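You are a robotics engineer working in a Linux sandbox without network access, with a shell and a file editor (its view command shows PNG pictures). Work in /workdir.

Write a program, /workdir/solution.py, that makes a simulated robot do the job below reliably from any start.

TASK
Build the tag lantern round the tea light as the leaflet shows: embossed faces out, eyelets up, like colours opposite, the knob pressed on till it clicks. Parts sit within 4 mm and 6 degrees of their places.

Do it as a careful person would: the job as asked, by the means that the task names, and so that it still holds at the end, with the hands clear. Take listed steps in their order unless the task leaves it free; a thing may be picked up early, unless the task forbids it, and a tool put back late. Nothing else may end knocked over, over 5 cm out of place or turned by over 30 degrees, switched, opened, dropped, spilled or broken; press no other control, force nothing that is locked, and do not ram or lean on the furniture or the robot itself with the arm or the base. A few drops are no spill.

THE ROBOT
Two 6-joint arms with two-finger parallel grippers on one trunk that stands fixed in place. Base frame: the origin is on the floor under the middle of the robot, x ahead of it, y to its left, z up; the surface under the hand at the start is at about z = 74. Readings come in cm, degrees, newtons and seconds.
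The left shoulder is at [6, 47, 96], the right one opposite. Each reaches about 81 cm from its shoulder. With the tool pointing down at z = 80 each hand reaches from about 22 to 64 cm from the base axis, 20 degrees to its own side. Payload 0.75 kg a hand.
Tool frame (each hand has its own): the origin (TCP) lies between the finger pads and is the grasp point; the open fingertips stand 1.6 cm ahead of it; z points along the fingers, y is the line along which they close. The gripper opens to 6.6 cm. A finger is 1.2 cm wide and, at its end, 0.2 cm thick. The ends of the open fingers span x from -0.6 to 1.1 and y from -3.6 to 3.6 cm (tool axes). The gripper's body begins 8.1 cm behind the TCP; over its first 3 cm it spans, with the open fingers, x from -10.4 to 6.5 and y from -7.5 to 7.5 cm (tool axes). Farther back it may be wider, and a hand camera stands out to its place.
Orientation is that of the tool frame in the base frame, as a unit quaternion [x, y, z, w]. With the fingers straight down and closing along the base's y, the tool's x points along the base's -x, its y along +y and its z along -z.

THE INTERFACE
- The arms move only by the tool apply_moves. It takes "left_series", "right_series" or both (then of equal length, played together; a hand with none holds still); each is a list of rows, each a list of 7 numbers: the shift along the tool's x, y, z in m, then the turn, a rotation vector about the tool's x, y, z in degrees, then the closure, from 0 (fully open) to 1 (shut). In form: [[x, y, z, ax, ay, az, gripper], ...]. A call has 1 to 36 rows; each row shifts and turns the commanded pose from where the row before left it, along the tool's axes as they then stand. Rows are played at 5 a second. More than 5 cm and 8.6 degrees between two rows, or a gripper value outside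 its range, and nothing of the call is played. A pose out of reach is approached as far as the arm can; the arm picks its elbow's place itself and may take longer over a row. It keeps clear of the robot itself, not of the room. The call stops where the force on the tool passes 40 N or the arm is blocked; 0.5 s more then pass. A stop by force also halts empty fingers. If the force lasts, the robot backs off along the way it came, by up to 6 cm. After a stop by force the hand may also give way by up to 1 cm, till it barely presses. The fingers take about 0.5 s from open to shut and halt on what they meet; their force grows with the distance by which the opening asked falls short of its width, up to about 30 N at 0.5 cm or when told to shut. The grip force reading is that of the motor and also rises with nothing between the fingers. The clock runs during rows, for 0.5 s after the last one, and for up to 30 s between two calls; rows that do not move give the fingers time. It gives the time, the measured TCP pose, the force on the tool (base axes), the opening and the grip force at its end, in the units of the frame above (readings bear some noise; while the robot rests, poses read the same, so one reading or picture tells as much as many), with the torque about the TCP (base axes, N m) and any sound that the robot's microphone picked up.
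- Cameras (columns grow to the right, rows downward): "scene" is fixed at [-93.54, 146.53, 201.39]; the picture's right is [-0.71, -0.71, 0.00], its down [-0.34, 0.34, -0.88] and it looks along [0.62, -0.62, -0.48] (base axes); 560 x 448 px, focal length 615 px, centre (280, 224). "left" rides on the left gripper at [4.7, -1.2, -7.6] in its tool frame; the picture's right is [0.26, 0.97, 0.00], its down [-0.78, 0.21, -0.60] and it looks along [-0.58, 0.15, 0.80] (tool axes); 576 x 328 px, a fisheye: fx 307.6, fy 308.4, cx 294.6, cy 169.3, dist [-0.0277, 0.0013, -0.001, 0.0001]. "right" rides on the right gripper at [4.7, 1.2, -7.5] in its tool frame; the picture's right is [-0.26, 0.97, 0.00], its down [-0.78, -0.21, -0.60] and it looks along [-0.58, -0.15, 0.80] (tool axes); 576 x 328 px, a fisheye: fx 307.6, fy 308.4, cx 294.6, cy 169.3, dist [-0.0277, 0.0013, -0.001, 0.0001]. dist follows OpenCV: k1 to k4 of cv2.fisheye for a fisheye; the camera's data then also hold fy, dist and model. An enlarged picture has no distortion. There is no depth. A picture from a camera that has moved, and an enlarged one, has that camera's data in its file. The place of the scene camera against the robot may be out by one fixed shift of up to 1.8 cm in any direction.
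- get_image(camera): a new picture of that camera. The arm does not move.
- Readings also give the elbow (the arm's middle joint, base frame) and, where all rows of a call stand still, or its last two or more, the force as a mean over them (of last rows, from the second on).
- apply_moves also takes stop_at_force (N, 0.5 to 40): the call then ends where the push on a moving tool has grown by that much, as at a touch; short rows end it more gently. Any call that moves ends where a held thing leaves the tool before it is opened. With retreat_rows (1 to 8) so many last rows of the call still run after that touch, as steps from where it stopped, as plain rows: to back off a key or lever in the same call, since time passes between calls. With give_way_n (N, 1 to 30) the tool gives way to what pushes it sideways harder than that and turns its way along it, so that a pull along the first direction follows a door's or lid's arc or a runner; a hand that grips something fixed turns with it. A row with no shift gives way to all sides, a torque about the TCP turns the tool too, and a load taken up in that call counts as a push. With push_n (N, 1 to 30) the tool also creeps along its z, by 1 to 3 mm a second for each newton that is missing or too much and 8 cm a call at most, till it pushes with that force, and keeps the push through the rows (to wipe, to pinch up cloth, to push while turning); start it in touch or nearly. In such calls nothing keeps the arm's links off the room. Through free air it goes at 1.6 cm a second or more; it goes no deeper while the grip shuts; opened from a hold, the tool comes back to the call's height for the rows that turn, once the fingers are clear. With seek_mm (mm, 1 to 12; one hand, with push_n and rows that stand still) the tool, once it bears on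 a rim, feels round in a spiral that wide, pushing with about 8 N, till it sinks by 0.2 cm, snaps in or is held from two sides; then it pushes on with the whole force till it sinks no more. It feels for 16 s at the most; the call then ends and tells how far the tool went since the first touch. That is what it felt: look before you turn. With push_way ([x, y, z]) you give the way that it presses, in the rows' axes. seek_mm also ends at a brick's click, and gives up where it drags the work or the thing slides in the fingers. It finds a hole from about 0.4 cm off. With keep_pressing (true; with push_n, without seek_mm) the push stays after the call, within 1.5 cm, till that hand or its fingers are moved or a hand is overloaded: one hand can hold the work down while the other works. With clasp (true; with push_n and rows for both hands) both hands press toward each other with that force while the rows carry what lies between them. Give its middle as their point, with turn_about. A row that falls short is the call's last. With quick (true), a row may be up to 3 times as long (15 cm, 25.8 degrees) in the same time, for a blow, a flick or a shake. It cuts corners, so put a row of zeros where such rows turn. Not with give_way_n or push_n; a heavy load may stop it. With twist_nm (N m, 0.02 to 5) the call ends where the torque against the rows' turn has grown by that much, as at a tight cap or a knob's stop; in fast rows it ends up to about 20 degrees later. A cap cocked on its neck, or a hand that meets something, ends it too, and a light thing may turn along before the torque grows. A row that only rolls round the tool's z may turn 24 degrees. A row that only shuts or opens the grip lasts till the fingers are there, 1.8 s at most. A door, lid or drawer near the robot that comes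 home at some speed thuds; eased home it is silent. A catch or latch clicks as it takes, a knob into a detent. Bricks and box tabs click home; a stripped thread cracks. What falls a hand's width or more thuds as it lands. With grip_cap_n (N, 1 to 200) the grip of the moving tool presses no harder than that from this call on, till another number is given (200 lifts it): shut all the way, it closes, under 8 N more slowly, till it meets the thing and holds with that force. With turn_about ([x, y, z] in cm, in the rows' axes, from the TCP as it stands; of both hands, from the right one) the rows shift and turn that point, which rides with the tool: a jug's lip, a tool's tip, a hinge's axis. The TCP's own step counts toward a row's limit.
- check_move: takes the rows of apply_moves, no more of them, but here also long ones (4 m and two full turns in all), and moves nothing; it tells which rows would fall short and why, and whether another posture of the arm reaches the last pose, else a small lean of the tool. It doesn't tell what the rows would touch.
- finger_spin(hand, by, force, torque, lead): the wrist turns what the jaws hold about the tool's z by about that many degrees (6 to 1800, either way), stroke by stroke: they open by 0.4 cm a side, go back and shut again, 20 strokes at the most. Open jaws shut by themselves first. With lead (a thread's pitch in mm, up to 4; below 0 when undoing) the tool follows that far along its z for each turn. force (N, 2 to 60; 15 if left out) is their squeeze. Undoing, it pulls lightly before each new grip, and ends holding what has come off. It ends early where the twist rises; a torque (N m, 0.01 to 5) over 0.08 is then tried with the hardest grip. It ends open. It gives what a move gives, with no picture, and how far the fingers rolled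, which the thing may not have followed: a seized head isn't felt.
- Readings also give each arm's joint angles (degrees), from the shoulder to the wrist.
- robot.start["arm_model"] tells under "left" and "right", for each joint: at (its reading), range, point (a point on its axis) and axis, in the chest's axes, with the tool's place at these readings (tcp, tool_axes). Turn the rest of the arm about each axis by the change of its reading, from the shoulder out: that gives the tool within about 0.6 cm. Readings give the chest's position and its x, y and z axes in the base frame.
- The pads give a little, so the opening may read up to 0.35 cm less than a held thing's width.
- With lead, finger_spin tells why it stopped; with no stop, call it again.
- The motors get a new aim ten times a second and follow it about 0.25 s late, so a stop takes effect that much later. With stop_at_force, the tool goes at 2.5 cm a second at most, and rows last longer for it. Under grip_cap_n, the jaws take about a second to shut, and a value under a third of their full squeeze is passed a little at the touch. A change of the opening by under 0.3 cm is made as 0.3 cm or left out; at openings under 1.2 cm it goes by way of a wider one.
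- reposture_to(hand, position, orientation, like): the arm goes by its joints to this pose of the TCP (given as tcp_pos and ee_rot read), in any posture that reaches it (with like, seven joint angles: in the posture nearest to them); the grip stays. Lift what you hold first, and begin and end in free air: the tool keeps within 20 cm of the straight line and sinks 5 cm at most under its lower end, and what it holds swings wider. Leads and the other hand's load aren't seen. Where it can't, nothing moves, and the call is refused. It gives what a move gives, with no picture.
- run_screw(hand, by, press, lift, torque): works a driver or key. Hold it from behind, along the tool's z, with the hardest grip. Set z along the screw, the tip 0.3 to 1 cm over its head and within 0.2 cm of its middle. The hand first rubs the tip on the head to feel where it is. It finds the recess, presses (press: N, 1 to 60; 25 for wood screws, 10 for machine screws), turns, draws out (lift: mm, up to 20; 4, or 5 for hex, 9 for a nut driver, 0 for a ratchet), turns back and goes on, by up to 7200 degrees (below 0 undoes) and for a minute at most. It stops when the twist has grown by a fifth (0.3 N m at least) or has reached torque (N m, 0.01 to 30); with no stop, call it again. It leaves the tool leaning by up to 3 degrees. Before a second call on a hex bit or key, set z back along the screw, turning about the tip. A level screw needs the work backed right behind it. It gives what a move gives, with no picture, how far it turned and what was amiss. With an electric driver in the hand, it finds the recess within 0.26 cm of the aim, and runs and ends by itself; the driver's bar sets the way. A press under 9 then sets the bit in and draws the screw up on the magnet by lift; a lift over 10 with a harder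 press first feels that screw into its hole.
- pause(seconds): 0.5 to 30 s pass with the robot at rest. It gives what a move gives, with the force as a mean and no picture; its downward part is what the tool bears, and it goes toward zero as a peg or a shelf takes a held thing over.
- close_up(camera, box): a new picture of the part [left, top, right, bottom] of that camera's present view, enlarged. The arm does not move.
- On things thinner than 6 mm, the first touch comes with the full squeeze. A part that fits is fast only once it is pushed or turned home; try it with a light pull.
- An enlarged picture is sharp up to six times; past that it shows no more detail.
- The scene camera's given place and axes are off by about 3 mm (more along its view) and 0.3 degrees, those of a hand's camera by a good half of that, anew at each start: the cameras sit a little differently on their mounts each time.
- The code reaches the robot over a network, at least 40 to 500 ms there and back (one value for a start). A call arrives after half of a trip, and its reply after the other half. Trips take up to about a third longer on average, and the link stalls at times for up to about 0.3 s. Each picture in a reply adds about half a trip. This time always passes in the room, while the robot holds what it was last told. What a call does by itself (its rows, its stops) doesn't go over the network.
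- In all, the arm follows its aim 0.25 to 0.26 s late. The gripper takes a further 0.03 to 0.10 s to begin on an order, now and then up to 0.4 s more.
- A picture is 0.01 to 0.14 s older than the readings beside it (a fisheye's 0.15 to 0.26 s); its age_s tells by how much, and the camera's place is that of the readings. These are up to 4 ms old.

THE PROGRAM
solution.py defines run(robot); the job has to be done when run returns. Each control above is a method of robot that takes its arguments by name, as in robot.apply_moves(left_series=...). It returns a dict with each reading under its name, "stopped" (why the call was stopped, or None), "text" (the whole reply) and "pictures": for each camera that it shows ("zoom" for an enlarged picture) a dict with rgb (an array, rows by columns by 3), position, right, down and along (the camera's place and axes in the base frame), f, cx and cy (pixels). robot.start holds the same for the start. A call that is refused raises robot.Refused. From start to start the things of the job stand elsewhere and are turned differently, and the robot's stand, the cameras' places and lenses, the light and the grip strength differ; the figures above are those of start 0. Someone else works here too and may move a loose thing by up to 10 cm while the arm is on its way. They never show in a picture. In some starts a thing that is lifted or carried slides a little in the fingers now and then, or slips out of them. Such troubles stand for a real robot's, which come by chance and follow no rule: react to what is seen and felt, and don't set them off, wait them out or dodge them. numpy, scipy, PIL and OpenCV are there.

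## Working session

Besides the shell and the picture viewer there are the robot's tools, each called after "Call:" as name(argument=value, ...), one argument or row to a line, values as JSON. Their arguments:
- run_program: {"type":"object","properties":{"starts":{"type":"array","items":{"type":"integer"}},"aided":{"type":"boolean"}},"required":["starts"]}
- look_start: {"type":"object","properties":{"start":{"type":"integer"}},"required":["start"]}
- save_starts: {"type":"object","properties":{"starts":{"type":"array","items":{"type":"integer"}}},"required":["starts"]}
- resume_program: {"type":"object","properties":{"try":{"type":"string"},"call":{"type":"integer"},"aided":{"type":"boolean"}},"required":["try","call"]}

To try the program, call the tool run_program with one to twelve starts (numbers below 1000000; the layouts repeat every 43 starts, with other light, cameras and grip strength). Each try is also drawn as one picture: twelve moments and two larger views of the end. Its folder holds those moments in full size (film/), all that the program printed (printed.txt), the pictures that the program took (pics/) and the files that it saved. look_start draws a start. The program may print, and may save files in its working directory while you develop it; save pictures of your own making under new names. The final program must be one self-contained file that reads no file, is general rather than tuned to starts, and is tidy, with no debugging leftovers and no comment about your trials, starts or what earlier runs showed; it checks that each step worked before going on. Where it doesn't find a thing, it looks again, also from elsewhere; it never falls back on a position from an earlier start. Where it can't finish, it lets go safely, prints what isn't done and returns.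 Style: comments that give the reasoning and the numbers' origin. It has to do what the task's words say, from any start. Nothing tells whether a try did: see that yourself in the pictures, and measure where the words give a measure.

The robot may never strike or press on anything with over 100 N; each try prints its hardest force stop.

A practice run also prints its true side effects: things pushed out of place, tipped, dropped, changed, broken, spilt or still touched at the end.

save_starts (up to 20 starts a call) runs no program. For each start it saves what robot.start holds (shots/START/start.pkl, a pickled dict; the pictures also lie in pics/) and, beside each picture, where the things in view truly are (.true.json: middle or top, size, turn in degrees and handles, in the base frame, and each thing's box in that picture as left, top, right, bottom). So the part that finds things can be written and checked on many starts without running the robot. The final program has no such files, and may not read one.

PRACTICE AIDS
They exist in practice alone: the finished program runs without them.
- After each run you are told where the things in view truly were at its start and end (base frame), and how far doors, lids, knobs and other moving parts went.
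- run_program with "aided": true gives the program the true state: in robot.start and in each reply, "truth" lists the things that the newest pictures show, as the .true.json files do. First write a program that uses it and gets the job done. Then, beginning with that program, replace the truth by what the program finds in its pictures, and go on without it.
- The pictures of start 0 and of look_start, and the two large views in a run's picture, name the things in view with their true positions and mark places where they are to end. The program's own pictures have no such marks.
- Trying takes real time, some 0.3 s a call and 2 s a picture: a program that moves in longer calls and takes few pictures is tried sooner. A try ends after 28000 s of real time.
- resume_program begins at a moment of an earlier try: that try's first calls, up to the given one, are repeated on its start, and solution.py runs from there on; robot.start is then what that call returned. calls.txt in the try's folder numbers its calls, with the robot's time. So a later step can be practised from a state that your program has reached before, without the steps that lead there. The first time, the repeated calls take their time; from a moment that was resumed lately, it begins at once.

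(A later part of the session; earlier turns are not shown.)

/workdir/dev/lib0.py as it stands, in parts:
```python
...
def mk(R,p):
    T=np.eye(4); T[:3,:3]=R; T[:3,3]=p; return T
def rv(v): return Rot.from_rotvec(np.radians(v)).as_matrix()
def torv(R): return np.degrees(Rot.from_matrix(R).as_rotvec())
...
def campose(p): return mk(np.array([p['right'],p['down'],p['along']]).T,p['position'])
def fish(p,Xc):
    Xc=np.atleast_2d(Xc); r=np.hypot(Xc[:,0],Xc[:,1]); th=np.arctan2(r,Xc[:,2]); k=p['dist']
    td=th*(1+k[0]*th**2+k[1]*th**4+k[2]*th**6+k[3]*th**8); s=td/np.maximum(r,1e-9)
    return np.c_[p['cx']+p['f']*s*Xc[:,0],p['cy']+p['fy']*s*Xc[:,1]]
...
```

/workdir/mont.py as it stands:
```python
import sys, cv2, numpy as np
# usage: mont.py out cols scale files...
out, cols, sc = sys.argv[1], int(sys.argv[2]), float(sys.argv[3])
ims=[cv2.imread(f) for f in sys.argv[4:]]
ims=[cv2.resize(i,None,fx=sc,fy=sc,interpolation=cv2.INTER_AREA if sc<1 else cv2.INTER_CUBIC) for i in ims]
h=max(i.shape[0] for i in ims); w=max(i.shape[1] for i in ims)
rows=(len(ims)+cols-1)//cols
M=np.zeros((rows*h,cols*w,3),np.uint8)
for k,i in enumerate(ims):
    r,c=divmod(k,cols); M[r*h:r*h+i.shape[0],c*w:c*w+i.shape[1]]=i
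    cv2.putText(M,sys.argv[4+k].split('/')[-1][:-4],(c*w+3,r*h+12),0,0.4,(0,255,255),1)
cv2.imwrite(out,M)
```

Call:
run_program(
  starts=[10,4],
  aided=true,
)

```text
start 10: the program ran to its end; ended at 61 s after 67 calls; force stops 0; side effects: none; picture: runs/008_start10/film.png
truly, at the start (base frame, cm): lantern foot middle [38.7, -4.3, 75.1], turned 88.0 degrees; battery tea light middle [45.5, 23.1, 76.6], turned 59.0 degrees; grooved post middle [56.0, 34.8, 81.5], turned -86.0 degrees; grooved post middle [56.4, 28.8, 81.5], turned -86.0 degrees; grooved post middle [56.8, 22.8, 81.5], turned -86.0 degrees; grooved post middle [57.2, 16.9, 81.5], turned -86.0 degrees; pink pierced tag middle [49.0, -23.0, 80.2], turned -90.0 degrees; teal pierced tag middle [49.0, -34.0, 80.2], turned -90.0 degrees; pink pierced tag middle [55.0, -34.0, 80.2], turned -90.0 degrees; teal pierced tag middle [55.0, -23.0, 80.2], turned -90.0 degrees; lantern top frame middle [42.4, 37.7, 75.6], turned -155.0 degrees; copper roof middle [33.8, -32.2, 77.5], turned -159.0 degrees; roof knob middle [42.0, -48.1, 75.0], turned -8.0 degrees; lantern tag board middle [45.0, -28.5, 75.5], turned -90.0 degrees; lantern post board middle [48.1, 25.3, 75.1], turned -86.0 degrees; lantern leaflet middle [76.7, -5.0, 87.3], turned -92.0 degrees
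truly, at the end (base frame, cm): lantern foot middle [38.7, -4.3, 75.1], turned 88.0 degrees; battery tea light middle [45.5, 23.1, 76.6], turned 59.0 degrees; grooved post middle [56.0, 34.8, 81.5], turned -86.0 degrees; grooved post middle [56.4, 28.8, 81.5], turned -86.0 degrees; grooved post middle [56.8, 22.8, 81.5], turned -86.0 degrees; grooved post middle [57.2, 16.9, 81.5], turned -86.0 degrees; pink pierced tag middle [49.0, -23.0, 80.2], turned -90.0 degrees; teal pierced tag middle [49.0, -34.0, 80.2], turned -90.0 degrees; pink pierced tag middle [55.0, -34.0, 80.2], turned -90.0 degrees; teal pierced tag middle [55.0, -23.0, 80.2], turned -90.0 degrees; lantern top frame middle [42.4, 37.7, 75.6], turned -155.0 degrees; copper roof middle [33.8, -32.2, 77.5], turned -159.0 degrees; roof knob middle [42.0, -48.1, 75.0], turned -8.0 degrees; lantern tag board middle [45.0, -28.5, 75.5], turned -90.0 degrees; lantern post board middle [48.1, 25.3, 75.1], turned -86.0 degrees
, 110.1, 0.7, 86.2, -4.7] op 6.59
 38.2 left [35.12 -0.87 96.64] err [-0.1   0.26 -0.48] [ 1.07 -0.19  0.1 ] F [-6.2, 10.1, -2.2] q [58.9, 50.6, 0.0, 27.5, -0.7, 102.8, 1.5] op 6.59
[196, 0, 383, 172]
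 39.7 left [36.75 -3.26 89.69] err [-0.35 -0.39  0.14] [ 0.26 -0.01 -0.41] F [-3.2, 4.2, 0.4] q [58.6, 63.5, 0.0, 15.8, -0.1, 100.9, 0.6] op 6.59
[176, 0, 426, 197]
 41.8 left [38.61 -2.39 89.48] err [ 0.03 -0.23 -0.07] [-0.41 -0.04  0.15] F [-0.9, 1.2, 0.3] q [56.5, 64.3, 0.0, 14.6, 0.1, 100.8, -45.8] op 6.59
[167, 0, 420, 195]
 42.9 left [38.78 -2.29 89.29] err [-1.35  0.41 -0.26] [-0.29  0.16 38.52] F [0.7, -0.7, -0.2] q [56.3, 65.5, 0.0, 12.5, 0.2, 101.8, -52.7] op 6.59
[167, 0, 422, 198]
 45.0 left [38.29 -2.64 89.53] err [ 1.73  1.78 -0.02] [ -0.29  -0.45 -55.24] F [0.6, 0.2, 0.5] q [57.0, 65.0, 0.0, 13.1, 0.0, 101.5, -10.8] op 6.59
[157, 0, 411, 190]
 46.2 left [38.   -2.63 88.72] err [ 0.73  3.27 -0.83] [  0.38   0.51 -90.26] F [0.4, -0.9, -0.3] q [57.2, 66.6, 0.0, 11.4, -0.2, 102.5, -0.5] op 6.59
[150, 0, 413, 202]
 47.2 left [36.99 -2.8  88.79] err [-0.11  0.07 -0.76] [0.69 0.54 0.1 ] F [6.5, -9.2, -1.1] q [58.1, 61.4, 0.0, 21.8, 0.2, 97.8, 0.7] op 6.59
[164, 0, 424, 210]
 48.5 left [35.4  -0.05 89.21] err [ 0.12 -0.04  0.65] [-0.34 -0.24  0.38] F [4.9, -7.0, -0.6] q [58.1, 33.7, 0.0, 74.1, -0.3, 56.8, 1.1] op 6.59
[171, 0, 417, 188]
 50.0 left [33.65  2.4  86.79] err [-0.01 -0.13  0.06] [-0.11 -0.11 -0.1 ] F [3.8, -5.7, -1.8] q [58.3, 24.1, 0.0, 100.2, -0.8, 25.7, 1.4] op 6.59
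[170, 0, 422, 196]
 51.5 left [31.45  0.51 91.01] err [-0.12  0.38  0.62] [-0.8  -0.68 -0.42] F [-2.0, 6.2, -0.1] q [64.7, 25.9, 0.0, 85.1, -11.7, 50.6, 32.7] op 6.59
[185, 0, 401, 175]
 53.4 left [35.75  3.39 90.4 ] err [-0.34 -0.29  0.01] [-0.05  0.44  0.27] F [-4.9, 5.7, -1.1] q [52.5, 26.4, 0.0, 85.2, 11.0, 50.9, -30.3] op 6.59
[189, 0, 411, 183]
 54.9 left [35.13  0.45 91.67] err [0.22 0.33 0.05] [-0.34 -0.17 -0.28] F [-4.8, 8.5, -0.9] q [58.0, 34.6, 0.0, 67.0, -0.1, 68.1, 0.1] op 6.59
[180, 0, 400, 182]
 56.0 left [33.77  1.39 95.04] err [ 0.47 -0.49 -0.98] [0.54 0.29 0.04] F [5.2, -7.8, 0.9] q [58.8, 30.7, 0.0, 67.0, -0.4, 73.0, 1.4] op 6.59
[197, 0, 389, 169]
 57.1 left [34.35  0.45 92.62] err [-0.56  0.33  1.  ] [ 0.16 -0.17 -0.  ] F [-3.7, 7.4, 0.0] q [58.8, 33.6, 0.0, 66.8, -0.5, 69.7, 1.5] op 6.59
[190, 0, 401, 179]
 60.6 left [ 32.03  39.7  104.44] err [ 0.03 -0.3  -0.56] [-1.53 -0.08  0.19] F [4.7, -1.5, 2.3] q [14.6, -17.0, 0.0, 110.8, 1.4, 85.7, -5.3] op 6.59

start 4: the program ran to its end; ended at 55 s after 67 calls; force stops 0; side effects: none; picture: runs/008_start4/film.png
truly, at the start (base frame, cm): lantern foot middle [50.0, -4.3, 75.1], turned -173.0 degrees; battery tea light middle [34.0, 12.8, 76.3], turned -173.0 degrees; grooved post middle [56.6, 34.2, 81.5], turned -95.0 degrees; grooved post middle [56.2, 28.2, 81.5], turned -95.0 degrees; grooved post middle [55.7, 22.2, 81.5], turned -95.0 degrees; grooved post middle [55.2, 16.2, 81.5], turned -95.0 degrees; pink pierced tag middle [48.7, -21.8, 80.2], turned -95.0 degrees; teal pierced tag middle [47.7, -32.8, 80.2], turned -95.0 degrees; pink pierced tag middle [53.7, -33.3, 80.2], turned -95.0 degrees; teal pierced tag middle [54.7, -22.3, 80.2], turned -95.0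 degrees; lantern top frame middle [48.5, 31.7, 76.0], turned -24.0 degrees; copper roof middle [30.3, -19.5, 77.1], turned -179.0 degrees; roof knob middle [40.0, -29.0, 75.9], turned 149.0 degrees; lantern tag board middle [44.2, -26.9, 75.5], turned -95.0 degrees; lantern post board middle [47.5, 25.9, 75.1], turned -95.0 degrees
truly, at the end (base frame, cm): lantern foot middle [50.0, -4.3, 75.1], turned -173.0 degrees; battery tea light middle [34.0, 12.8, 76.3], turned -173.0 degrees; grooved post middle [56.6, 34.2, 81.5], turned -95.0 degrees; grooved post middle [56.2, 28.2, 81.5], turned -95.0 degrees; grooved post middle [55.7, 22.2, 81.5], turned -95.0 degrees; grooved post middle [55.2, 16.2, 81.5], turned -95.0 degrees; pink pierced tag middle [48.7, -21.8, 80.2], turned -95.0 degrees; teal pierced tag middle [47.7, -32.8, 80.2], turned -95.0 degrees; pink pierced tag middle [53.7, -33.3, 80.2], turned -95.0 degrees; teal pierced tag middle [54.7, -22.3, 80.2], turned -95.0 degrees; lantern top frame middle [48.5, 31.7, 76.0], turned -24.0 degrees; copper roof middle [30.3, -19.5, 77.1], turned -179.0 degrees; roof knob middle [40.0, -29.0, 75.9], turned 149.0 degrees; lantern tag board middle [44.2, -26.9, 75.5], turned -95.0 degrees; lantern post board middle [47.5, 25.9, 75.1], turned -95.0 degrees
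.0, 110.3, 0.9, 85.4, -5.5] op 6.59
 32.5 left [43.94  5.53 98.6 ] err [-2.21  7.22  1.49] [ 0.32 -0.4   5.33] F [-1.2, 2.0, -0.2] q [47.7, 54.7, 0.0, 15.7, -0.5, 109.6, 3.5] op 6.59
[159, 34, 322, 197]
 34.0 left [43.9   5.56 98.15] err [-4.35  8.69  8.63] [0.77 0.03 5.33] F [-1.4, 3.0, 0.6] q [47.7, 55.5, 0.0, 14.9, -0.5, 110.2, 3.5] op 6.59
[157, 38, 322, 202]
 35.0 left [43.98  5.43 97.67] err [-5.61  7.67  8.15] [ 0.83 -0.2  48.99] F [-2.4, 4.4, -0.2] q [47.7, 56.1, 0.0, 14.7, -0.5, 109.9, 2.1] op 6.59
[158, 39, 326, 206]
 36.0 left [44.12  5.34 97.14] err [-7.05  7.89  7.62] [ 0.91 -0.62 90.35] F [-1.5, 2.0, 0.8] q [47.7, 57.3, 0.0, 13.3, -0.5, 110.2, -1.4] op 6.59
[162, 42, 332, 211]
 37.1 left [44.15  5.19 97.14] err [-3.79  9.9   7.62] [  0.71   0.21 -44.54] F [-1.8, 2.4, 1.5] q [47.8, 57.7, 0.0, 12.6, -0.6, 110.2, -1.3] op 6.59
[163, 39, 333, 209]
 38.1 left [44.12  5.1  97.04] err [-4.71 11.15  7.52] [  0.63   0.5  -88.42] F [-0.7, 2.1, 1.5] q [47.9, 57.9, 0.0, 12.5, -0.6, 110.2, -0.2] op 6.59
[161, 38, 332, 209]
 39.2 left [44.14  5.07 96.81] err [-4.11  8.2   7.29] [0.77 0.03 1.58] F [-1.4, 2.6, 0.7] q [47.9, 58.0, 0.0, 12.6, -0.6, 110.0, -0.1] op 6.59
[161, 39, 333, 211]
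 40.9 left [46.04 -0.83 88.56] err [-0.01 -0.26  0.02] [ 0.07 -0.19  0.31] F [3.3, -3.0, 1.3] q [50.2, 51.7, 0.0, 42.2, -0.5, 71.0, 1.2] op 6.59
[170, 0, 423, 196]
 42.7 left [43.83  1.62 85.59] err [-0.26 -0.1  -1.13] [0.69 0.63 0.05] F [5.7, -6.4, -2.0] q [50.3, 36.5, 0.0, 80.3, -0.8, 34.3, 1.4] op 6.59
[165, 0, 424, 218]
 44.4 left [42.48 -0.51 91.32] err [0.11 0.42 0.94] [-0.86 -0.74 -0.26] F [-6.0, 8.4, -0.5] q [55.4, 39.8, 0.0, 60.4, -9.9, 61.0, 29.2] op 6.59
[185, 0, 400, 169]
 46.5 left [46.05  2.96 90.35] err [-0.27 -0.22 -0.03] [0.24 0.27 0.36] F [-8.1, 7.7, -1.0] q [45.0, 40.1, 0.0, 61.3, 9.2, 60.9, -27.2] op 6.59
[187, 0, 409, 184]
 48.2 left [45.95 -0.5  91.71] err [ 0.28 -0.01  0.1 ] [-0.44 -0.29 -0.26] F [-6.6, 7.8, -0.7] q [49.9, 59.9, 0.0, 19.6, 0.1, 90.0, 0.1] op 6.59
[182, 0, 404, 178]
 49.4 left [43.88  1.05 94.92] err [ 0.04  0.03 -1.09] [ 0.45  0.57 -0.11] F [9.2, -11.2, 2.1] q [50.5, 48.9, 0.0, 34.5, -0.1, 87.3, 1.0] op 6.59
[198, 0, 388, 175]
 50.8 left [45.42 -0.71 92.72] err [-0.25 -0.22  1.11] [-0.24 -0.38 -0.13] F [-4.5, 4.2, -0.1] q [50.5, 61.3, 0.0, 14.8, -0.2, 93.5, 0.9] op 6.59
[192, 0, 405, 172]
 54.7 left [ 31.9   39.81 104.83] err [-0.1  -0.19 -0.17] [-0.91 -0.54  0.3 ] F [3.6, -1.7, 2.2] q [15.0, -17.5, 0.0, 110.5, 0.8, 86.2, -4.8] op 6.59
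```

```bash
cd /workdir; cd runs/008_start10; python3 ../../mont.py /tmp/a.png 4 0.75 f01.png f03.png f08.png f09.png f15.png f22.png w07.png w21.png s07.png s21.png ../008_start4/f08.png ../008_start4/f22.png
```

```text
(no output)
```

View /tmp/a.png

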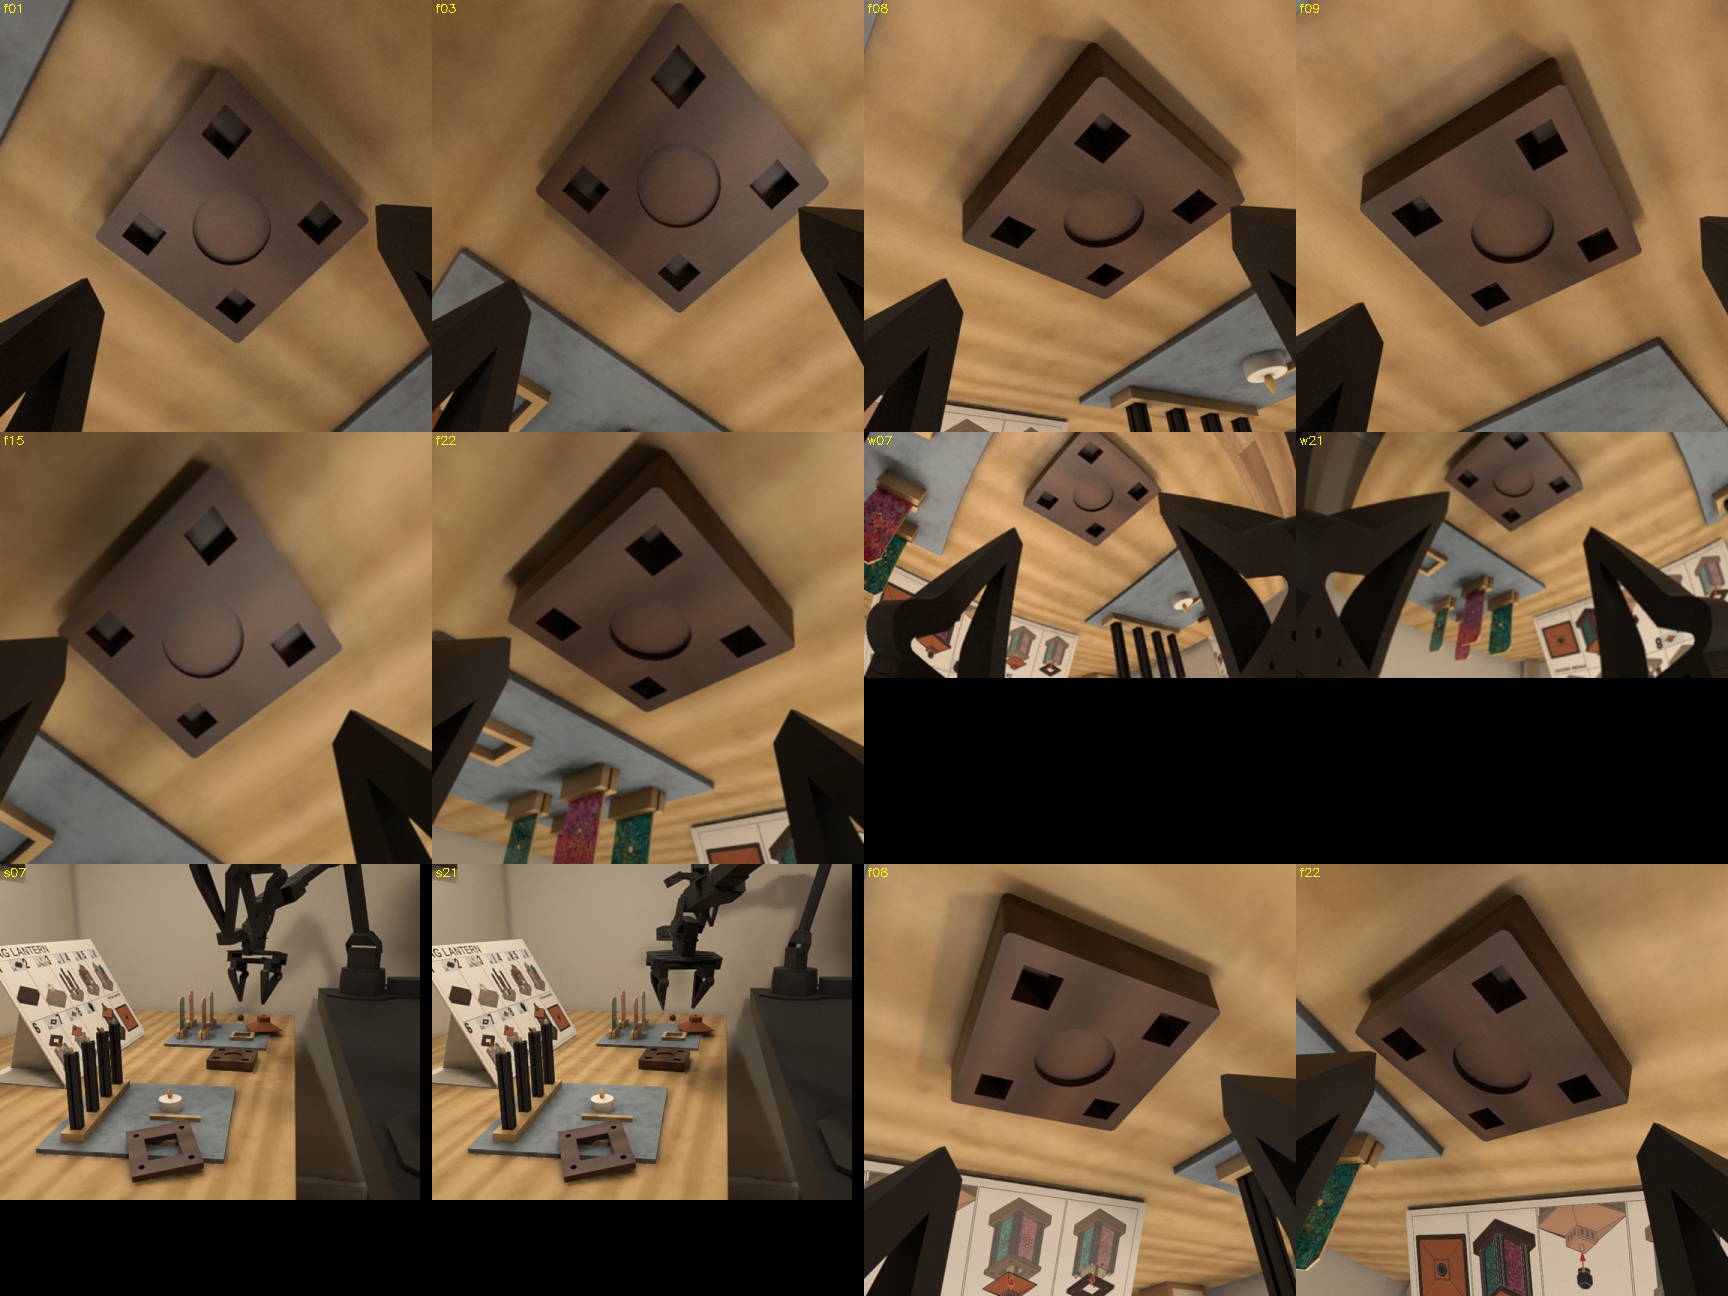

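```bash
cd /workdir; cat > dev/fit0.py <<'EOF'
import sys; sys.path.insert(0,'/workdir/dev')
from lib0 import *
from scipy.optimize import least_squares
from scipy.ndimage import map_coordinates
def proj(p,X):
    if 'dist' in p: return fish(p,X)
    return np.c_[p['cx']+p['f']*X[:,0]/X[:,2],p['cy']+p['f']*X[:,1]/X[:,2]]
def tf(T,X): return X@T[:3,:3].T+T[:3,3]
def seg(a,b,n,m=0.1):
    a=np.array(a,float); b=np.array(b,float); t=np.linspace(m,1-m,n)[:,None]; d=(b-a)/np.linalg.norm(b-a)
    return a+t*(b-a), np.tile(d,(n,1))
def square(c,h,z,n,m=.1):
    P=[(c[0]+h*x,c[1]+h*y,z) for x,y in [(1,-1),(1,1),(-1,1),(-1,-1)]]
    return [seg(P[i],P[(i+1)%4],n,m) for i in range(4)]
def circle(c,r,z,n):
    a=np.arange(n)*2*np.pi/n
    return [(np.c_[c[0]+r*np.cos(a),c[1]+r*np.sin(a),0*a+z],np.c_[-np.sin(a),np.cos(a),0*a])]
def cat(L): return np.vstack([l[0] for l in L]),np.vstack([l[1] for l in L])
def foot(g):
    L=square((0,0),5,0,20,.08)
    for sx in(1,-1):
        for sy in (1,-1): L+=square((sx*g[0],sy*g[0]),g[1],0,6,.15)
    L+=circle((0,0),g[2],0,40)
    return cat(L)
def search(p,img,T,P,D,R):
    X=tf(T,P); u=proj(p,X); t=proj(p,X+0.01*D@T[:3,:3].T)-u; t/=np.linalg.norm(t,axis=1)[:,None]; n=np.c_[-t[:,1],t[:,0]]
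    s=np.arange(-R-1,R+1.01,.5); Q=u[:,None]+s[None,:,None]*n[:,None]-.5
    V=np.stack([sum(map_coordinates(img[...,c],[Q[...,1]+k*t[:,1,None],Q[...,0]+k*t[:,0,None]],order=1,mode='nearest') for k in (-2,0,2))/3 for c in range(3)],-1)
    G=np.linalg.norm(V[:,2:]-V[:,:-2],axis=-1); s=s[1:-1]
    i=np.argmax(G[:,1:-1]*np.exp(-.5*(s[1:-1]/R)**2),1)+1; r=np.arange(len(i)); a,b,c=G[r,i-1],G[r,i],G[r,i+1]
    off=s[i]+.5*np.clip(.5*(a-c)/np.minimum(a-2*b+c,-1e-9),-1,1)
    return u+off[:,None]*n,n,b
def prep(p,sig=1.): return cv2.GaussianBlur(np.sqrt(p['rgb'].astype('f4')),(0,0),sig)
def upd(T,x): return T@mk(rv(x[3:6]),x[:3])
def fit(p,T,P,D,Rs=(20,12,8,5,3,3)):
    img=prep(p)
    for R in Rs:
        q,n,b=search(p,img,T,P,D,R)
        r=least_squares(lambda x:((proj(p,tf(upd(T,x),P))-q)*n).sum(1),np.zeros(6),loss='cauchy',f_scale=max(.5,R/5))
        T=upd(T,r.x)
    return T,q,n,r.fun
def draw(p,T,P,im=None,col=(0,255,0)):
    im=p['rgb'][:,:,::-1].copy() if im is None else im
    for u in proj(p,tf(T,P)): cv2.circle(im,(int((u[0]-.5)*16),int((u[1]-.5)*16)),12,col,-1,cv2.LINE_AA,4)
    return im
EOF
cat > dev/a1.py <<'EOF'
from fit0 import *
g=[3.1,.85,2.0]; P,D=foot(g)
ALL=[]
for run,c,yaw in [('008_start10',(38.7,-4.3),88),('008_start4',(50,-4.3),-173)]:
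    W=mk(rv([0,0,yaw]),[c[0],c[1],76.2])
    for k in range(28):
        p=pickle.load(open(f'runs/{run}/f{k:02d}.pkl','rb')); C=campose(p); T=np.linalg.inv(C)@W
        gm=cv2.GaussianBlur(np.sqrt(p['rgb'].astype('f4')).mean(2),(0,0),3); G=np.hypot(cv2.Sobel(gm,-1,1,0),cv2.Sobel(gm,-1,0,1)); G=np.minimum(G,np.percentile(G,97))
        best=(-1,)
        for ax in np.arange(-8,8.1,.4):
            for ay in np.arange(-8,8.1,.4):
              for az in (-3,0,3):
                T2=mk(rv([ax,ay,az]),[0,0,0])@T; u=np.clip(proj(p,tf(T2,P)).astype(int),0,575); s=G[u[:,1],u[:,0]].sum()
                if s>best[0]: best=(s,T2)
        T,q,n,res=fit(p,best[1],P,D)
        Ct=W@np.linalg.inv(T); Tt=Ct@np.linalg.inv(C)@p['tcp']; E=np.linalg.inv(p['tcp'])@Tt
        h='right' if k<14 else 'left'
        print(k,'res %.2f'%np.median(abs(res)),'dp',Tt[:3,3]-p['tcp'][:3,3],'dr(w)',torv(Tt[:3,:3]@p['tcp'][:3,:3].T),'dr(t)',torv(E[:3,:3]),[int(x) for x in p['state'][h+'_joint angles']])
        ALL.append((run,k,p,T,q,n,res,Tt))
pickle.dump(ALL,open('/tmp/all.pkl','wb'))
good=[a for a in ALL if np.median(abs(a[6]))<1]
out=[]
for a in good:
    r=least_squares(lambda x:((proj(a[2],tf(upd(a[3],x),foot(x[6:])[0]))-a[4])*a[5]).sum(1),np.r_[np.zeros(6),g],loss='cauchy',f_scale=.5); out.append(r.x[6:])
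np.set_printoptions(precision=3); print(np.median(out,0),np.std(out,0))
EOF
python3 dev/a1.py
```

```text
0 res 0.35 dp [ 0.61 -1.54  0.29] dr(w) [-1.1   3.69  0.65] dr(t) [-2.23  3.13 -0.69] [53, 27, 0, 68, 0, 84, 1]
1 res 0.42 dp [ 0.16 -1.13  0.64] dr(w) [-1.32  3.89  1.6 ] dr(t) [-2.3   3.39 -1.63] [53, 36, 0, 67, 0, 76, 0]
2 res 0.39 dp [ 0.21 -1.    0.17] dr(w) [-1.12  3.72  2.77] dr(t) [ 0.61  3.85 -2.74] [54, 39, 0, 62, 0, 77, 46]
3 res 0.38 dp [ 0.07 -1.1   0.17] dr(w) [-0.79  3.88  3.06] dr(t) [ 2.97  2.61 -3.07] [54, 42, 0, 56, 0, 81, 92]
4 res 0.38 dp [ 0.29 -0.72  0.14] dr(w) [-0.9   3.6   0.61] dr(t) [-3.68  0.45 -0.64] [51, 38, 0, 66, 0, 76, -45]
5 res 0.40 dp [ 0.27 -0.69  0.11] dr(w) [-0.87  3.75  0.13] dr(t) [-2.97 -2.46 -0.1 ] [50, 38, 0, 62, 0, 78, -92]
6 res 0.38 dp [ 0.35 -0.91  0.2 ] dr(w) [-1.16  3.98  2.14] dr(t) [-2.44  3.34 -2.16] [52, 37, 0, 67, 0, 75, 0]
7 res 0.34 dp [ 0.67 -0.74 -0.1 ] dr(w) [-2.57  4.12  1.26] dr(t) [-1.95  4.56 -0.78] [53, 21, 0, 95, 0, 48, 1]
8 res 0.26 dp [ 0.82 -0.74 -0.29] dr(w) [-2.71  3.46  0.55] dr(t) [-1.23  4.25  0.08] [53, 13, 0, 117, 0, 19, 1]
9 res 0.38 dp [ 0.21 -0.51 -0.54] dr(w) [-0.35  2.71  0.82] dr(t) [-2.62  1.13  0.13] [46, 12, 0, 106, 13, 42, -35]
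10 res 0.33 dp [ 0.64 -1.21 -0.24] dr(w) [-2.24  2.81  0.4 ] dr(t) [ 0.19  3.57 -0.53] [60, 15, 0, 102, -13, 45, 36]
11 res 0.34 dp [ 0.47 -0.93 -0.06] dr(w) [-1.4   3.19  0.97] dr(t) [-1.79  3.07 -0.66] [54, 21, 0, 89, 0, 59, 1]
12 res 0.35 dp [ 0.59 -0.63 -0.54] dr(w) [-1.22  3.53  1.23] dr(t) [-2.26  3.11 -0.83] [54, 15, 0, 91, 0, 63, 1]
13 res 0.32 dp [ 0.13 -1.1   0.42] dr(w) [-1.2   3.31  1.46] dr(t) [-2.11  2.97 -1.12] [53, 20, 0, 90, 0, 60, 1]
14 res 0.28 dp [ 0.12  0.4  -0.05] dr(w) [ 1.6  -0.96  0.45] dr(t) [-1.66  0.84 -0.47] [58, 50, 0, 27, 0, 102, 1]
15 res 0.35 dp [-0.19  0.19  0.08] dr(w) [ 1.63 -1.07  0.3 ] dr(t) [-1.77  0.81 -0.3 ] [58, 63, 0, 15, 0, 100, 0]
16 res 0.33 dp [-0.05  0.26  0.01] dr(w) [ 1.34 -1.11  1.2 ] dr(t) [-0.8   1.55 -1.19] [56, 64, 0, 14, 0, 100, -45]
17 res 0.33 dp [-0.06  0.26  0.05] dr(w) [ 1.34 -1.17  0.42] dr(t) [-0.67  1.64 -0.42] [56, 65, 0, 12, 0, 101, -52]
18 res 0.34 dp [0.02 0.22 0.06] dr(w) [ 1.37 -0.84  0.26] dr(t) [-1.3   0.95 -0.25] [57, 65, 0, 13, 0, 101, -10]
19 res 0.39 dp [0.02 0.14 0.32] dr(w) [ 1.03 -1.2   0.09] dr(t) [-1.57  0.23 -0.1 ] [57, 66, 0, 11, 0, 102, 0]
20 res 0.38 dp [ 0.04  0.38 -0.51] dr(w) [ 2.27 -0.26 -0.12] dr(t) [-1.45  1.77  0.1 ] [58, 61, 0, 21, 0, 97, 0]
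21 res 0.27 dp [ 0.14 -0.19  0.13] dr(w) [ 1.78 -0.75 -0.69] dr(t) [-1.36  1.08  1.09] [58, 33, 0, 74, 0, 56, 1]
22 res 0.24 dp [-0.13 -0.23  0.01] dr(w) [ 1.84 -0.55 -1.23] dr(t) [-0.64  1.26  1.8 ] [58, 24, 0, 100, 0, 25, 1]
23 res 0.29 dp [ 0.2  -0.11  0.  ] dr(w) [ 0.68 -1.33 -1.18] dr(t) [-0.84 -0.63  1.59] [64, 25, 0, 85, -11, 50, 32]
24 res 0.35 dp [-0.19 -0.04 -0.06] dr(w) [ 1.49 -1.18 -0.3 ] dr(t) [-1.29  1.2   0.78] [52, 26, 0, 85, 11, 50, -30]
25 res 0.26 dp [ 0.18  0.1  -0.03] dr(w) [ 0.92 -1.03 -0.81] dr(t) [-1.19  0.23  1.04] [58, 34, 0, 67, 0, 68, 0]
26 res 0.27 dp [ 0.24 -0.07 -0.21] dr(w) [ 1.3  -1.26 -0.36] dr(t) [-1.68  0.42  0.64] [58, 30, 0, 67, 0, 73, 1]
27 res 0.26 dp [0.03 0.17 0.19] dr(w) [ 1.67 -1.09 -0.45] dr(t) [-1.71  0.82  0.76] [58, 33, 0, 66, 0, 69, 1]
0 res 0.39 dp [-0.25  0.06  0.65] dr(w) [ 1.15 -0.43  2.38] dr(t) [-0.54 -1.11 -2.37] [45, 56, 0, 16, 0, 108, 2]
1 res 0.40 dp [-0.27  0.02  0.32] dr(w) [ 0.81 -0.2   2.29] dr(t) [-0.43 -0.71 -2.29] [45, 63, 0, 14, 0, 101, 0]
2 res 0.36 dp [-0.27  0.1   0.26] dr(w) [ 0.91 -0.24  2.39] dr(t) [-0.53 -0.75 -2.4 ] [45, 64, 0, 15, 0, 100, 6]
3 res 0.39 dp [-0.28  0.08 -0.06] dr(w) [0.57 0.13 2.45] dr(t) [-0.55 -0.19 -2.45] [45, 64, 0, 12, 0, 102, 12]
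4 res 0.44 dp [-0.27 -0.03 -0.18] dr(w) [0.25 0.38 2.32] dr(t) [-0.45  0.   -2.32] [44, 64, 0, 13, 0, 101, -12]
5 res 0.40 dp [-0.03  0.1   0.72] dr(w) [ 1.29 -0.65  2.31] dr(t) [ 0.11 -1.42 -2.32] [44, 65, 0, 13, 0, 101, -22]
6 res 0.38 dp [-0.22  0.08  0.28] dr(w) [ 0.78 -0.2   2.49] dr(t) [-0.42 -0.69 -2.49] [44, 64, 0, 15, 0, 100, 0]
7 res 0.39 dp [-0.32  0.01  0.24] dr(w) [ 0.17 -0.52  2.32] dr(t) [-0.37 -0.49 -2.3 ] [44, 35, 0, 72, 0, 57, 0]
8 res 0.34 dp [-0.33 -0.01  0.3 ] dr(w) [-0.3  -0.92  1.96] dr(t) [-0.24 -0.45 -2.12] [45, 24, 0, 99, -1, 26, 2]
9 res 0.31 dp [-0.25 -0.16  0.18] dr(w) [ 0.34 -1.44  1.78] dr(t) [ 0.42 -0.94 -2.07] [39, 25, 0, 85, 11, 50, -30]
10 res 0.38 dp [-0.49  0.15  0.21] dr(w) [ 0.2  -0.48  2.6 ] dr(t) [-0.86 -0.54 -2.45] [50, 28, 0, 81, -11, 52, 31]
11 res 0.44 dp [-0.36 -0.05  0.2 ] dr(w) [ 0.7  -0.71  2.18] dr(t) [-0.4  -1.   -2.14] [45, 35, 0, 64, 0, 69, 1]
12 res 0.41 dp [-0.31  0.04  0.24] dr(w) [ 0.74 -0.66  2.34] dr(t) [-0.45 -0.99 -2.3 ] [45, 30, 0, 66, 0, 73, 1]
13 res 0.41 dp [-0.37 -0.08  0.24] dr(w) [ 0.55 -0.47  2.35] dr(t) [-0.47 -0.72 -2.3 ] [45, 35, 0, 64, 0, 70, 1]
14 res 0.42 dp [0.1  0.48 0.3 ] dr(w) [-4.27  4.9  -0.37] dr(t) [6.48 0.55 0.37] [47, 54, 0, 15, 0, 109, 3]
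15 res 0.43 dp [0.14 0.49 0.28] dr(w) [-4.16  5.01 -0.34] dr(t) [6.47 0.71 0.41] [47, 55, 0, 14, 0, 110, 3]
16 res 0.42 dp [0.13 0.5  0.28] dr(w) [-4.11  4.97 -0.31] dr(t) [6.42 0.56 0.4 ] [47, 56, 0, 14, 0, 109, 2]
17 res 0.44 dp [ 0.13  0.52 -0.15] dr(w) [-3.57  5.51 -0.4 ] dr(t) [6.5  0.91 0.51] [47, 57, 0, 13, 0, 110, -1]
18 res 0.42 dp [0.23 0.44 0.32] dr(w) [-4.08  4.89 -0.58] dr(t) [6.36 0.14 0.63] [47, 57, 0, 12, 0, 110, -1]
19 res 0.43 dp [0.25 0.42 0.34] dr(w) [-4.06  4.93 -0.57] dr(t) [6.37 0.3  0.63] [47, 57, 0, 12, 0, 110, 0]
20 res 0.39 dp [0.27 0.39 0.32] dr(w) [-4.03  5.   -0.57] dr(t) [6.41 0.37 0.64] [47, 58, 0, 12, 0, 110, 0]
21 res 0.36 dp [0.27 0.68 0.32] dr(w) [-3.81  5.56  2.1 ] dr(t) [ 5.93  0.77 -3.76] [50, 51, 0, 42, 0, 71, 1]
22 res 0.28 dp [1.01 0.99 0.16] dr(w) [-3.23  5.1   4.55] dr(t) [ 3.01  0.87 -6.88] [50, 36, 0, 80, 0, 34, 1]
23 res 0.38 dp [ 0.36  0.9  -0.19] dr(w) [-3.76  5.63  2.64] dr(t) [ 4.69  3.02 -4.66] [55, 39, 0, 60, -9, 61, 29]
24 res 0.40 dp [0.49 0.58 0.53] dr(w) [-4.54  4.71  2.91] dr(t) [ 4.69 -2.57 -4.77] [45, 40, 0, 61, 9, 60, -27]
25 res 0.41 dp [0.3  0.42 0.68] dr(w) [-4.77  4.69  0.44] dr(t) [ 6.47 -0.6  -1.65] [49, 59, 0, 19, 0, 90, 0]
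26 res 0.39 dp [0.21 0.49 0.24] dr(w) [-4.13  5.34  0.98] dr(t) [ 6.5   0.33 -2.06] [50, 48, 0, 34, 0, 87, 1]
27 res 0.41 dp [0.32 0.48 0.38] dr(w) [-4.1   5.18  0.24] dr(t) [ 6.45  0.25 -1.43] [50, 61, 0, 14, 0, 93, 0]
[3.158 0.814 1.988] [0.002 0.005 0.003]
```

```bash
cd /workdir; cat >> dev/lib0.py <<'EOF'
class Kin:
    J=[0,1,3,4,5,6]
    def __init__(s,m,chest=(0,0,96.)):
        s.at=np.array(m['at'])[s.J]; s.pt=np.array(m['point'])[s.J]+chest; s.ax=np.array(m['axis'])[s.J]; s.ax/=np.linalg.norm(s.ax,axis=1)[:,None]
        s.T0=mk(Rot.from_matrix(np.array(m['tool_axes']).T).as_matrix(),np.array(m['tcp'])+chest); s.rng=np.array(m['range'])[s.J]
    def fk(s,q,jac=False):
        T=np.eye(4); A=[];P=[]
        for i in range(6):
            A.append(T[:3,:3]@s.ax[i]); P.append(T[:3,:3]@s.pt[i]+T[:3,3])
            R=rv(s.ax[i]*(q[i]-s.at[i])); T=T@mk(R,s.pt[i]-R@s.pt[i])
        T=T@s.T0
        if not jac: return T
        A=np.array(A); return T,np.vstack([np.radians(np.cross(A,T[:3,3]-np.array(P))).T,A.T])
EOF
cat > dev/a2.py <<'EOF'
from fit0 import *
ALL=pickle.load(open('/tmp/all.pkl','rb'))
for run,s in [('008_start10',10),('008_start4',4)]:
    st=pickle.load(open(f'shots/{s}/start.pkl','rb'))
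    for h,ks in [('right',range(14)),('left',range(14,28))]:
        K=Kin(st['arm_model'][h]); D=[a for a in ALL if a[0]==run and a[1] in ks]
        def f(x):
            o=[]
            for a in D:
                q=np.array(a[2]['state'][h+'_joint angles'])[K.J]
                T=K.fk(q+x[:6])@np.linalg.inv(K.fk(q))@a[2]['tcp']@mk(rv(x[9:12]),x[6:9])
                o.append(np.r_[T[:3,3]-a[7][:3,3],torv(T[:3,:3]@a[7][:3,:3].T)])
            return np.array(o)
        r=least_squares(lambda x:np.r_[(f(x)/[.2,.2,.3,.3,.3,.3]).ravel(),x[:6]/4,x[6:9]/.17,x[9:]/.17],np.zeros(12))
        print(run,h,r.x,'rms',f(r.x).std(0))
        if s==10: print(f(r.x))
EOF
python3 dev/a2.py
```

```text
008_start10 right [-1.59  0.96 -1.82  2.31  4.01 -3.49 -0.01 -0.24 -0.01 -0.14  0.18 -0.01] rms [0.16 0.2  0.29 0.33 0.46 0.82]
[[-0.37  0.56 -0.11  0.07  0.35  1.09]
 [ 0.15  0.11 -0.53  0.23  0.1  -0.17]
 [-0.03 -0.16 -0.07  0.17  0.2  -1.23]
 [-0.07 -0.09 -0.08 -0.13 -0.1  -1.42]
 [ 0.03 -0.14 -0.04 -0.14  0.33  0.84]
 [-0.07 -0.05 -0.02 -0.14 -0.03  1.46]
 [-0.06 -0.12 -0.1   0.14  0.01 -0.73]
 [-0.18 -0.16 -0.01  0.84 -0.99 -0.39]
 [ 0.01 -0.15 -0.09  0.21 -1.27 -0.46]
 [ 0.2  -0.    0.58 -0.43  0.2   0.72]
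 [ 0.01  0.1   0.05 -0.53 -0.19 -0.45]
 [-0.08  0.05  0.06 -0.1   0.23  0.19]
 [-0.27 -0.21  0.6  -0.27 -0.09  0.13]
 [ 0.23  0.22 -0.4  -0.28  0.14 -0.27]]
008_start10 left [ 0.41  0.33 -0.69 -1.77  0.94  0.32 -0.03 -0.07  0.03  0.06  0.12  0.  ] rms [0.09 0.11 0.19 0.38 0.28 0.37]
[[-0.07 -0.23  0.05 -0.14 -0.12 -0.15]
 [ 0.2   0.01 -0.09 -0.16 -0.01 -0.04]
 [ 0.02 -0.01 -0.03  0.23  0.02 -0.92]
 [ 0.03 -0.   -0.08  0.24  0.07 -0.12]
 [-0.03 -0.   -0.07  0.14 -0.19  0.03]
 [-0.02  0.07 -0.34  0.46  0.17  0.22]
 [-0.01 -0.19  0.5  -0.78 -0.82  0.25]
 [-0.07  0.2  -0.15 -0.37 -0.2   0.05]
 [ 0.05  0.04 -0.07 -0.58 -0.16  0.1 ]
 [-0.05  0.02  0.08  0.49  0.19  0.61]
 [ 0.16  0.06 -0.04  0.01  0.45 -0.62]
 [-0.08 -0.04  0.03  0.53  0.01  0.38]
 [-0.12  0.15  0.23  0.15  0.2   0.05]
 [ 0.08 -0.1  -0.19 -0.24  0.05  0.05]]
008_start4 right [ 0.08 -0.68  0.74  0.36 -0.81 -2.28  0.25  0.03  0.01 -0.05  0.01 -0.  ] rms [0.05 0.07 0.22 0.26 0.26 0.13]
008_start4 left [-2.56 -0.47  0.48  6.67  0.41 -0.79 -0.02  0.1   0.02  0.2   0.06  0.  ] rms [0.06 0.06 0.16 0.29 0.25 0.13]
```

```bash
cd /workdir; cat > dev/a3.py <<'EOF'
from fit0 import *
ALL=pickle.load(open('/tmp/all.pkl','rb'))
for run,s,h,ks in [('008_start10',10,'right',range(14)),('008_start10',10,'left',range(14,28)),('008_start4',4,'right',range(14))]:
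        st=pickle.load(open(f'shots/{s}/start.pkl','rb'))
        K=Kin(st['arm_model'][h]); D=[a for a in ALL if a[0]==run and a[1] in ks]
        q0=np.array(st[h+'_joint angles'])[K.J]
        for a in D:
            S=a[2]['state']; q=np.array(S[h+'_joint angles'])[K.J]; T,J=K.fk(q,True)
            e=np.r_[a[7][:3,3]-a[2]['tcp'][:3,3],torv(a[7][:3,:3]@a[2]['tcp'][:3,:3].T)]
            dq=np.linalg.solve(J,e); tau=np.degrees(J[:3].T)@np.array(S[h+'_contact_force'])/100+J[3:].T@np.array(S[h+'_ft_torque'])
            print(a[1],'dq',dq,'tau',tau,'mv',np.round(q-q0).astype(int)); q0=q
        print()
EOF
python3 dev/a3.py
```

```text
0 dq [-2.58  0.36 -1.13  2.31  3.82 -3.49] tau [0.37 0.96 2.79 0.13 1.88 0.01] mv [ 30  14 -15   0   0 -22]
1 dq [-1.79  0.45 -2.04  2.4   4.94 -3.98] tau [-0.13  0.97  2.77 -0.04  1.93  0.09] mv [ 0  9 -1  0 -8 -1]
2 dq [-1.71  0.84 -1.85  2.41  4.13 -4.96] tau [ 0.15  1.05  2.67 -0.01  1.9  -0.06] mv [ 0  3 -4  0  1 45]
3 dq [-1.74  0.3  -0.9   2.77  3.47 -5.23] tau [ 0.09  0.79  2.67 -0.    2.12 -0.07] mv [ 1  4 -7  0  3 46]
4 dq [-1.6   1.35 -2.67  2.3   4.26 -2.78] tau [ 0.08 -0.81 -3.16  0.02 -2.29  0.03] mv [  -3   -4   10    0   -4 -138]
5 dq [-1.59  1.61 -3.12  2.42  4.57 -2.17] tau [0.18 0.87 2.71 0.1  2.02 0.06] mv [ -1   0  -4   0   2 -47]
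6 dq [-1.85  1.34 -2.78  2.5   4.79 -4.63] tau [-0.06 -0.76 -2.64 -0.09 -1.89 -0.1 ] mv [ 2 -1  5  0 -3 92]
7 dq [-2.24  1.97 -3.85  3.51  6.39 -5.29] tau [ 0.14 -0.68 -2.61 -0.01 -1.52 -0.04] mv [  1 -16  28   0 -27   1]
8 dq [-2.49  1.15 -2.94  7.99  5.97 -9.65] tau [ 0.19  0.24 -1.92  0.01 -0.99 -0.01] mv [  0  -8  22  -1 -29   0]
9 dq [-1.71  1.22 -0.92  3.02  2.49 -3.75] tau [ 0.69  0.5   2.1   0.02  1.17 -0.01] mv [ -7  -1 -11  14  23 -37]
10 dq [-2.33  0.36 -0.94  3.78  3.06 -5.48] tau [-0.16  0.43  2.38  0.11  1.31 -0.03] mv [ 15   3  -4 -27   3  72]
11 dq [-2.04  0.91 -1.71  2.61  3.8  -4.01] tau [0.09 0.74 2.42 0.06 1.4  0.04] mv [ -7   6 -13  14  14 -34]
12 dq [-2.24  1.81 -1.96  3.03  3.21 -4.38] tau [ 0.03  0.02 -2.09  0.1  -1.55  0.1 ] mv [ 0 -6  2  0  4  0]
13 dq [-1.97 -0.02 -1.18  2.87  4.13 -4.49] tau [0.58 0.63 2.22 0.22 1.38 0.03] mv [-1  5 -1  0 -4  0]

14 dq [ 0.26  0.06 -0.01 -1.68  0.82  0.36] tau [-0.04  1.17  2.29 -0.05  2.37  0.06] mv [  3  12 -14  -1   2 -54]
15 dq [ 0.66  1.14 -2.44 -1.79  2.13  0.62] tau [0.21 0.08 0.62 0.03 1.04 0.11] mv [  0  13 -12   1  -2  -1]
16 dq [ 0.47 -2.    3.98 -1.7  -1.48  1.33] tau [ 0.03 -0.09  0.12  0.02  0.29  0.02] mv [ -2   1  -1   0   0 -46]
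17 dq [ 0.49 -6.62 13.22 -1.76 -6.14  0.53] tau [-0.18 -0.01 -0.14 -0.07 -0.25  0.06] mv [ 0  1 -2  0  1 -7]
18 dq [ 0.36  4.75 -9.67 -1.49  5.61  0.32] tau [-0.3  -0.22 -0.08 -0.1   0.05 -0.06] mv [ 1  0  1  0  0 42]
19 dq [  0.44  23.4  -47.86  -1.62  24.67   0.1 ] tau [ 0.16  0.24  0.08  0.04 -0.06 -0.07] mv [ 0  2 -2  0  1 10]
20 dq [ 0.26  2.61 -4.16 -1.43  3.33 -0.02] tau [-0.27 -0.15 -1.5  -0.1  -2.22 -0.12] mv [ 1 -5 10  0 -5  1]
21 dq [ 0.51  1.08 -2.35 -1.76  2.38  0.36] tau [-0.21 -0.26 -2.24 -0.06 -1.63 -0.03] mv [  0 -28  52   0 -41   0]
22 dq [ 0.61  0.55 -1.46 -2.09  2.2   0.61] tau [-0.12  0.3  -1.72 -0.07 -1.01 -0.03] mv [  0 -10  26   0 -31   0]
23 dq [ 0.28  0.29 -0.34 -1.46  0.03 -0.41] tau [-0.63  0.35  1.9  -0.06  1.21 -0.01] mv [  6   2 -15 -11  25  31]
24 dq [ 0.93  0.1  -0.34 -2.6   0.46  1.77] tau [ 0.39  0.97  2.59 -0.05  1.46  0.04] mv [-12   0   0  23   0 -63]
25 dq [ 0.23  0.2  -0.32 -1.33  0.36 -0.32] tau [-0.19  0.88  2.76 -0.06  1.91 -0.04] mv [  6   8 -18 -11  17  30]
26 dq [ 0.47  0.83 -1.03 -1.82  0.66  0.36] tau [-0.13 -0.63 -2.58 -0.13 -1.93 -0.08] mv [ 1 -4  0  0  5  1]
27 dq [ 0.53  0.28 -0.94 -1.9   1.54  0.42] tau [-0.34  0.37  2.15 -0.18  1.71 -0.05] mv [ 0  3  0  0 -3  0]

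0 dq [ 0.05 -6.88 12.37  0.53 -6.62 -2.14] tau [ 0.2   0.34 -0.27  0.14 -0.78  0.08] mv [  5  52 -70   0  17 -38]
1 dq [  0.05 -11.2   21.84   0.43 -11.36  -2.15] tau [-0.26 -0.35  0.34 -0.15  0.94  0.1 ] mv [ 0  7 -1  0 -6 -2]
2 dq [ 0.1  -8.45 16.41  0.44 -8.77 -2.24] tau [ 0.13 -0.15 -0.74  0.   -1.17 -0.06] mv [ 0  1  1  0 -1  6]
3 dq [  0.08 -16.17  32.66   0.49 -16.79  -2.33] tau [-0.   -0.69 -0.04 -0.04  0.57 -0.07] mv [ 0  0 -3  0  2  6]
4 dq [ 0.01 -9.05 18.53  0.44 -9.38 -2.25] tau [ 0.05 -1.19 -0.27  0.09  0.6   0.1 ] mv [ -1   0   1   0   0 -25]
5 dq [ -0.06 -13.16  25.04   0.45 -13.24  -2.33] tau [ 0.44  1.52  0.35  0.17 -0.76  0.05] mv [  0   1   0   0  -1 -10]
6 dq [ 0.06 -7.59 14.66  0.43 -7.76 -2.33] tau [-0.64  0.49 -0.47 -0.21 -1.29 -0.09] mv [ 0 -2  2  0  0 22]
7 dq [ 0.11 -0.91  1.24  0.4  -0.82 -2.4 ] tau [ 0.02 -0.35 -2.47  0.02 -1.75 -0.02] mv [  1 -29  57   0 -43   1]
8 dq [ 0.2  -0.82  0.9   0.27 -0.54 -2.19] tau [-0.24  0.54 -1.74 -0.08 -1.05 -0.02] mv [  0 -11  27  -1 -31   1]
9 dq [ 0.05 -1.19  1.83  0.22 -1.67 -2.26] tau [0.56 0.44 1.94 0.04 1.19 0.03] mv [ -6   1 -13  13  24 -32]
10 dq [ 0.34 -1.01  1.41  0.39 -1.25 -2.3 ] tau [-0.89 -0.03  1.95 -0.16  1.4  -0.06] mv [ 12   3  -4 -23   3  62]
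11 dq [ 0.09 -1.5   2.39  0.38 -1.89 -2.18] tau [0.5  0.61 2.28 0.18 1.69 0.06] mv [ -5   7 -17  11  16 -30]
12 dq [ 0.11 -1.25  1.75  0.43 -1.5  -2.31] tau [-0.05 -0.53 -2.33 -0.03 -1.79 -0.01] mv [ 0 -5  2  0  4  0]
13 dq [ 0.06 -1.39  2.06  0.47 -1.4  -2.4 ] tau [0.24 1.09 2.72 0.06 1.91 0.05] mv [ 0  4 -2  0 -2  0]
```

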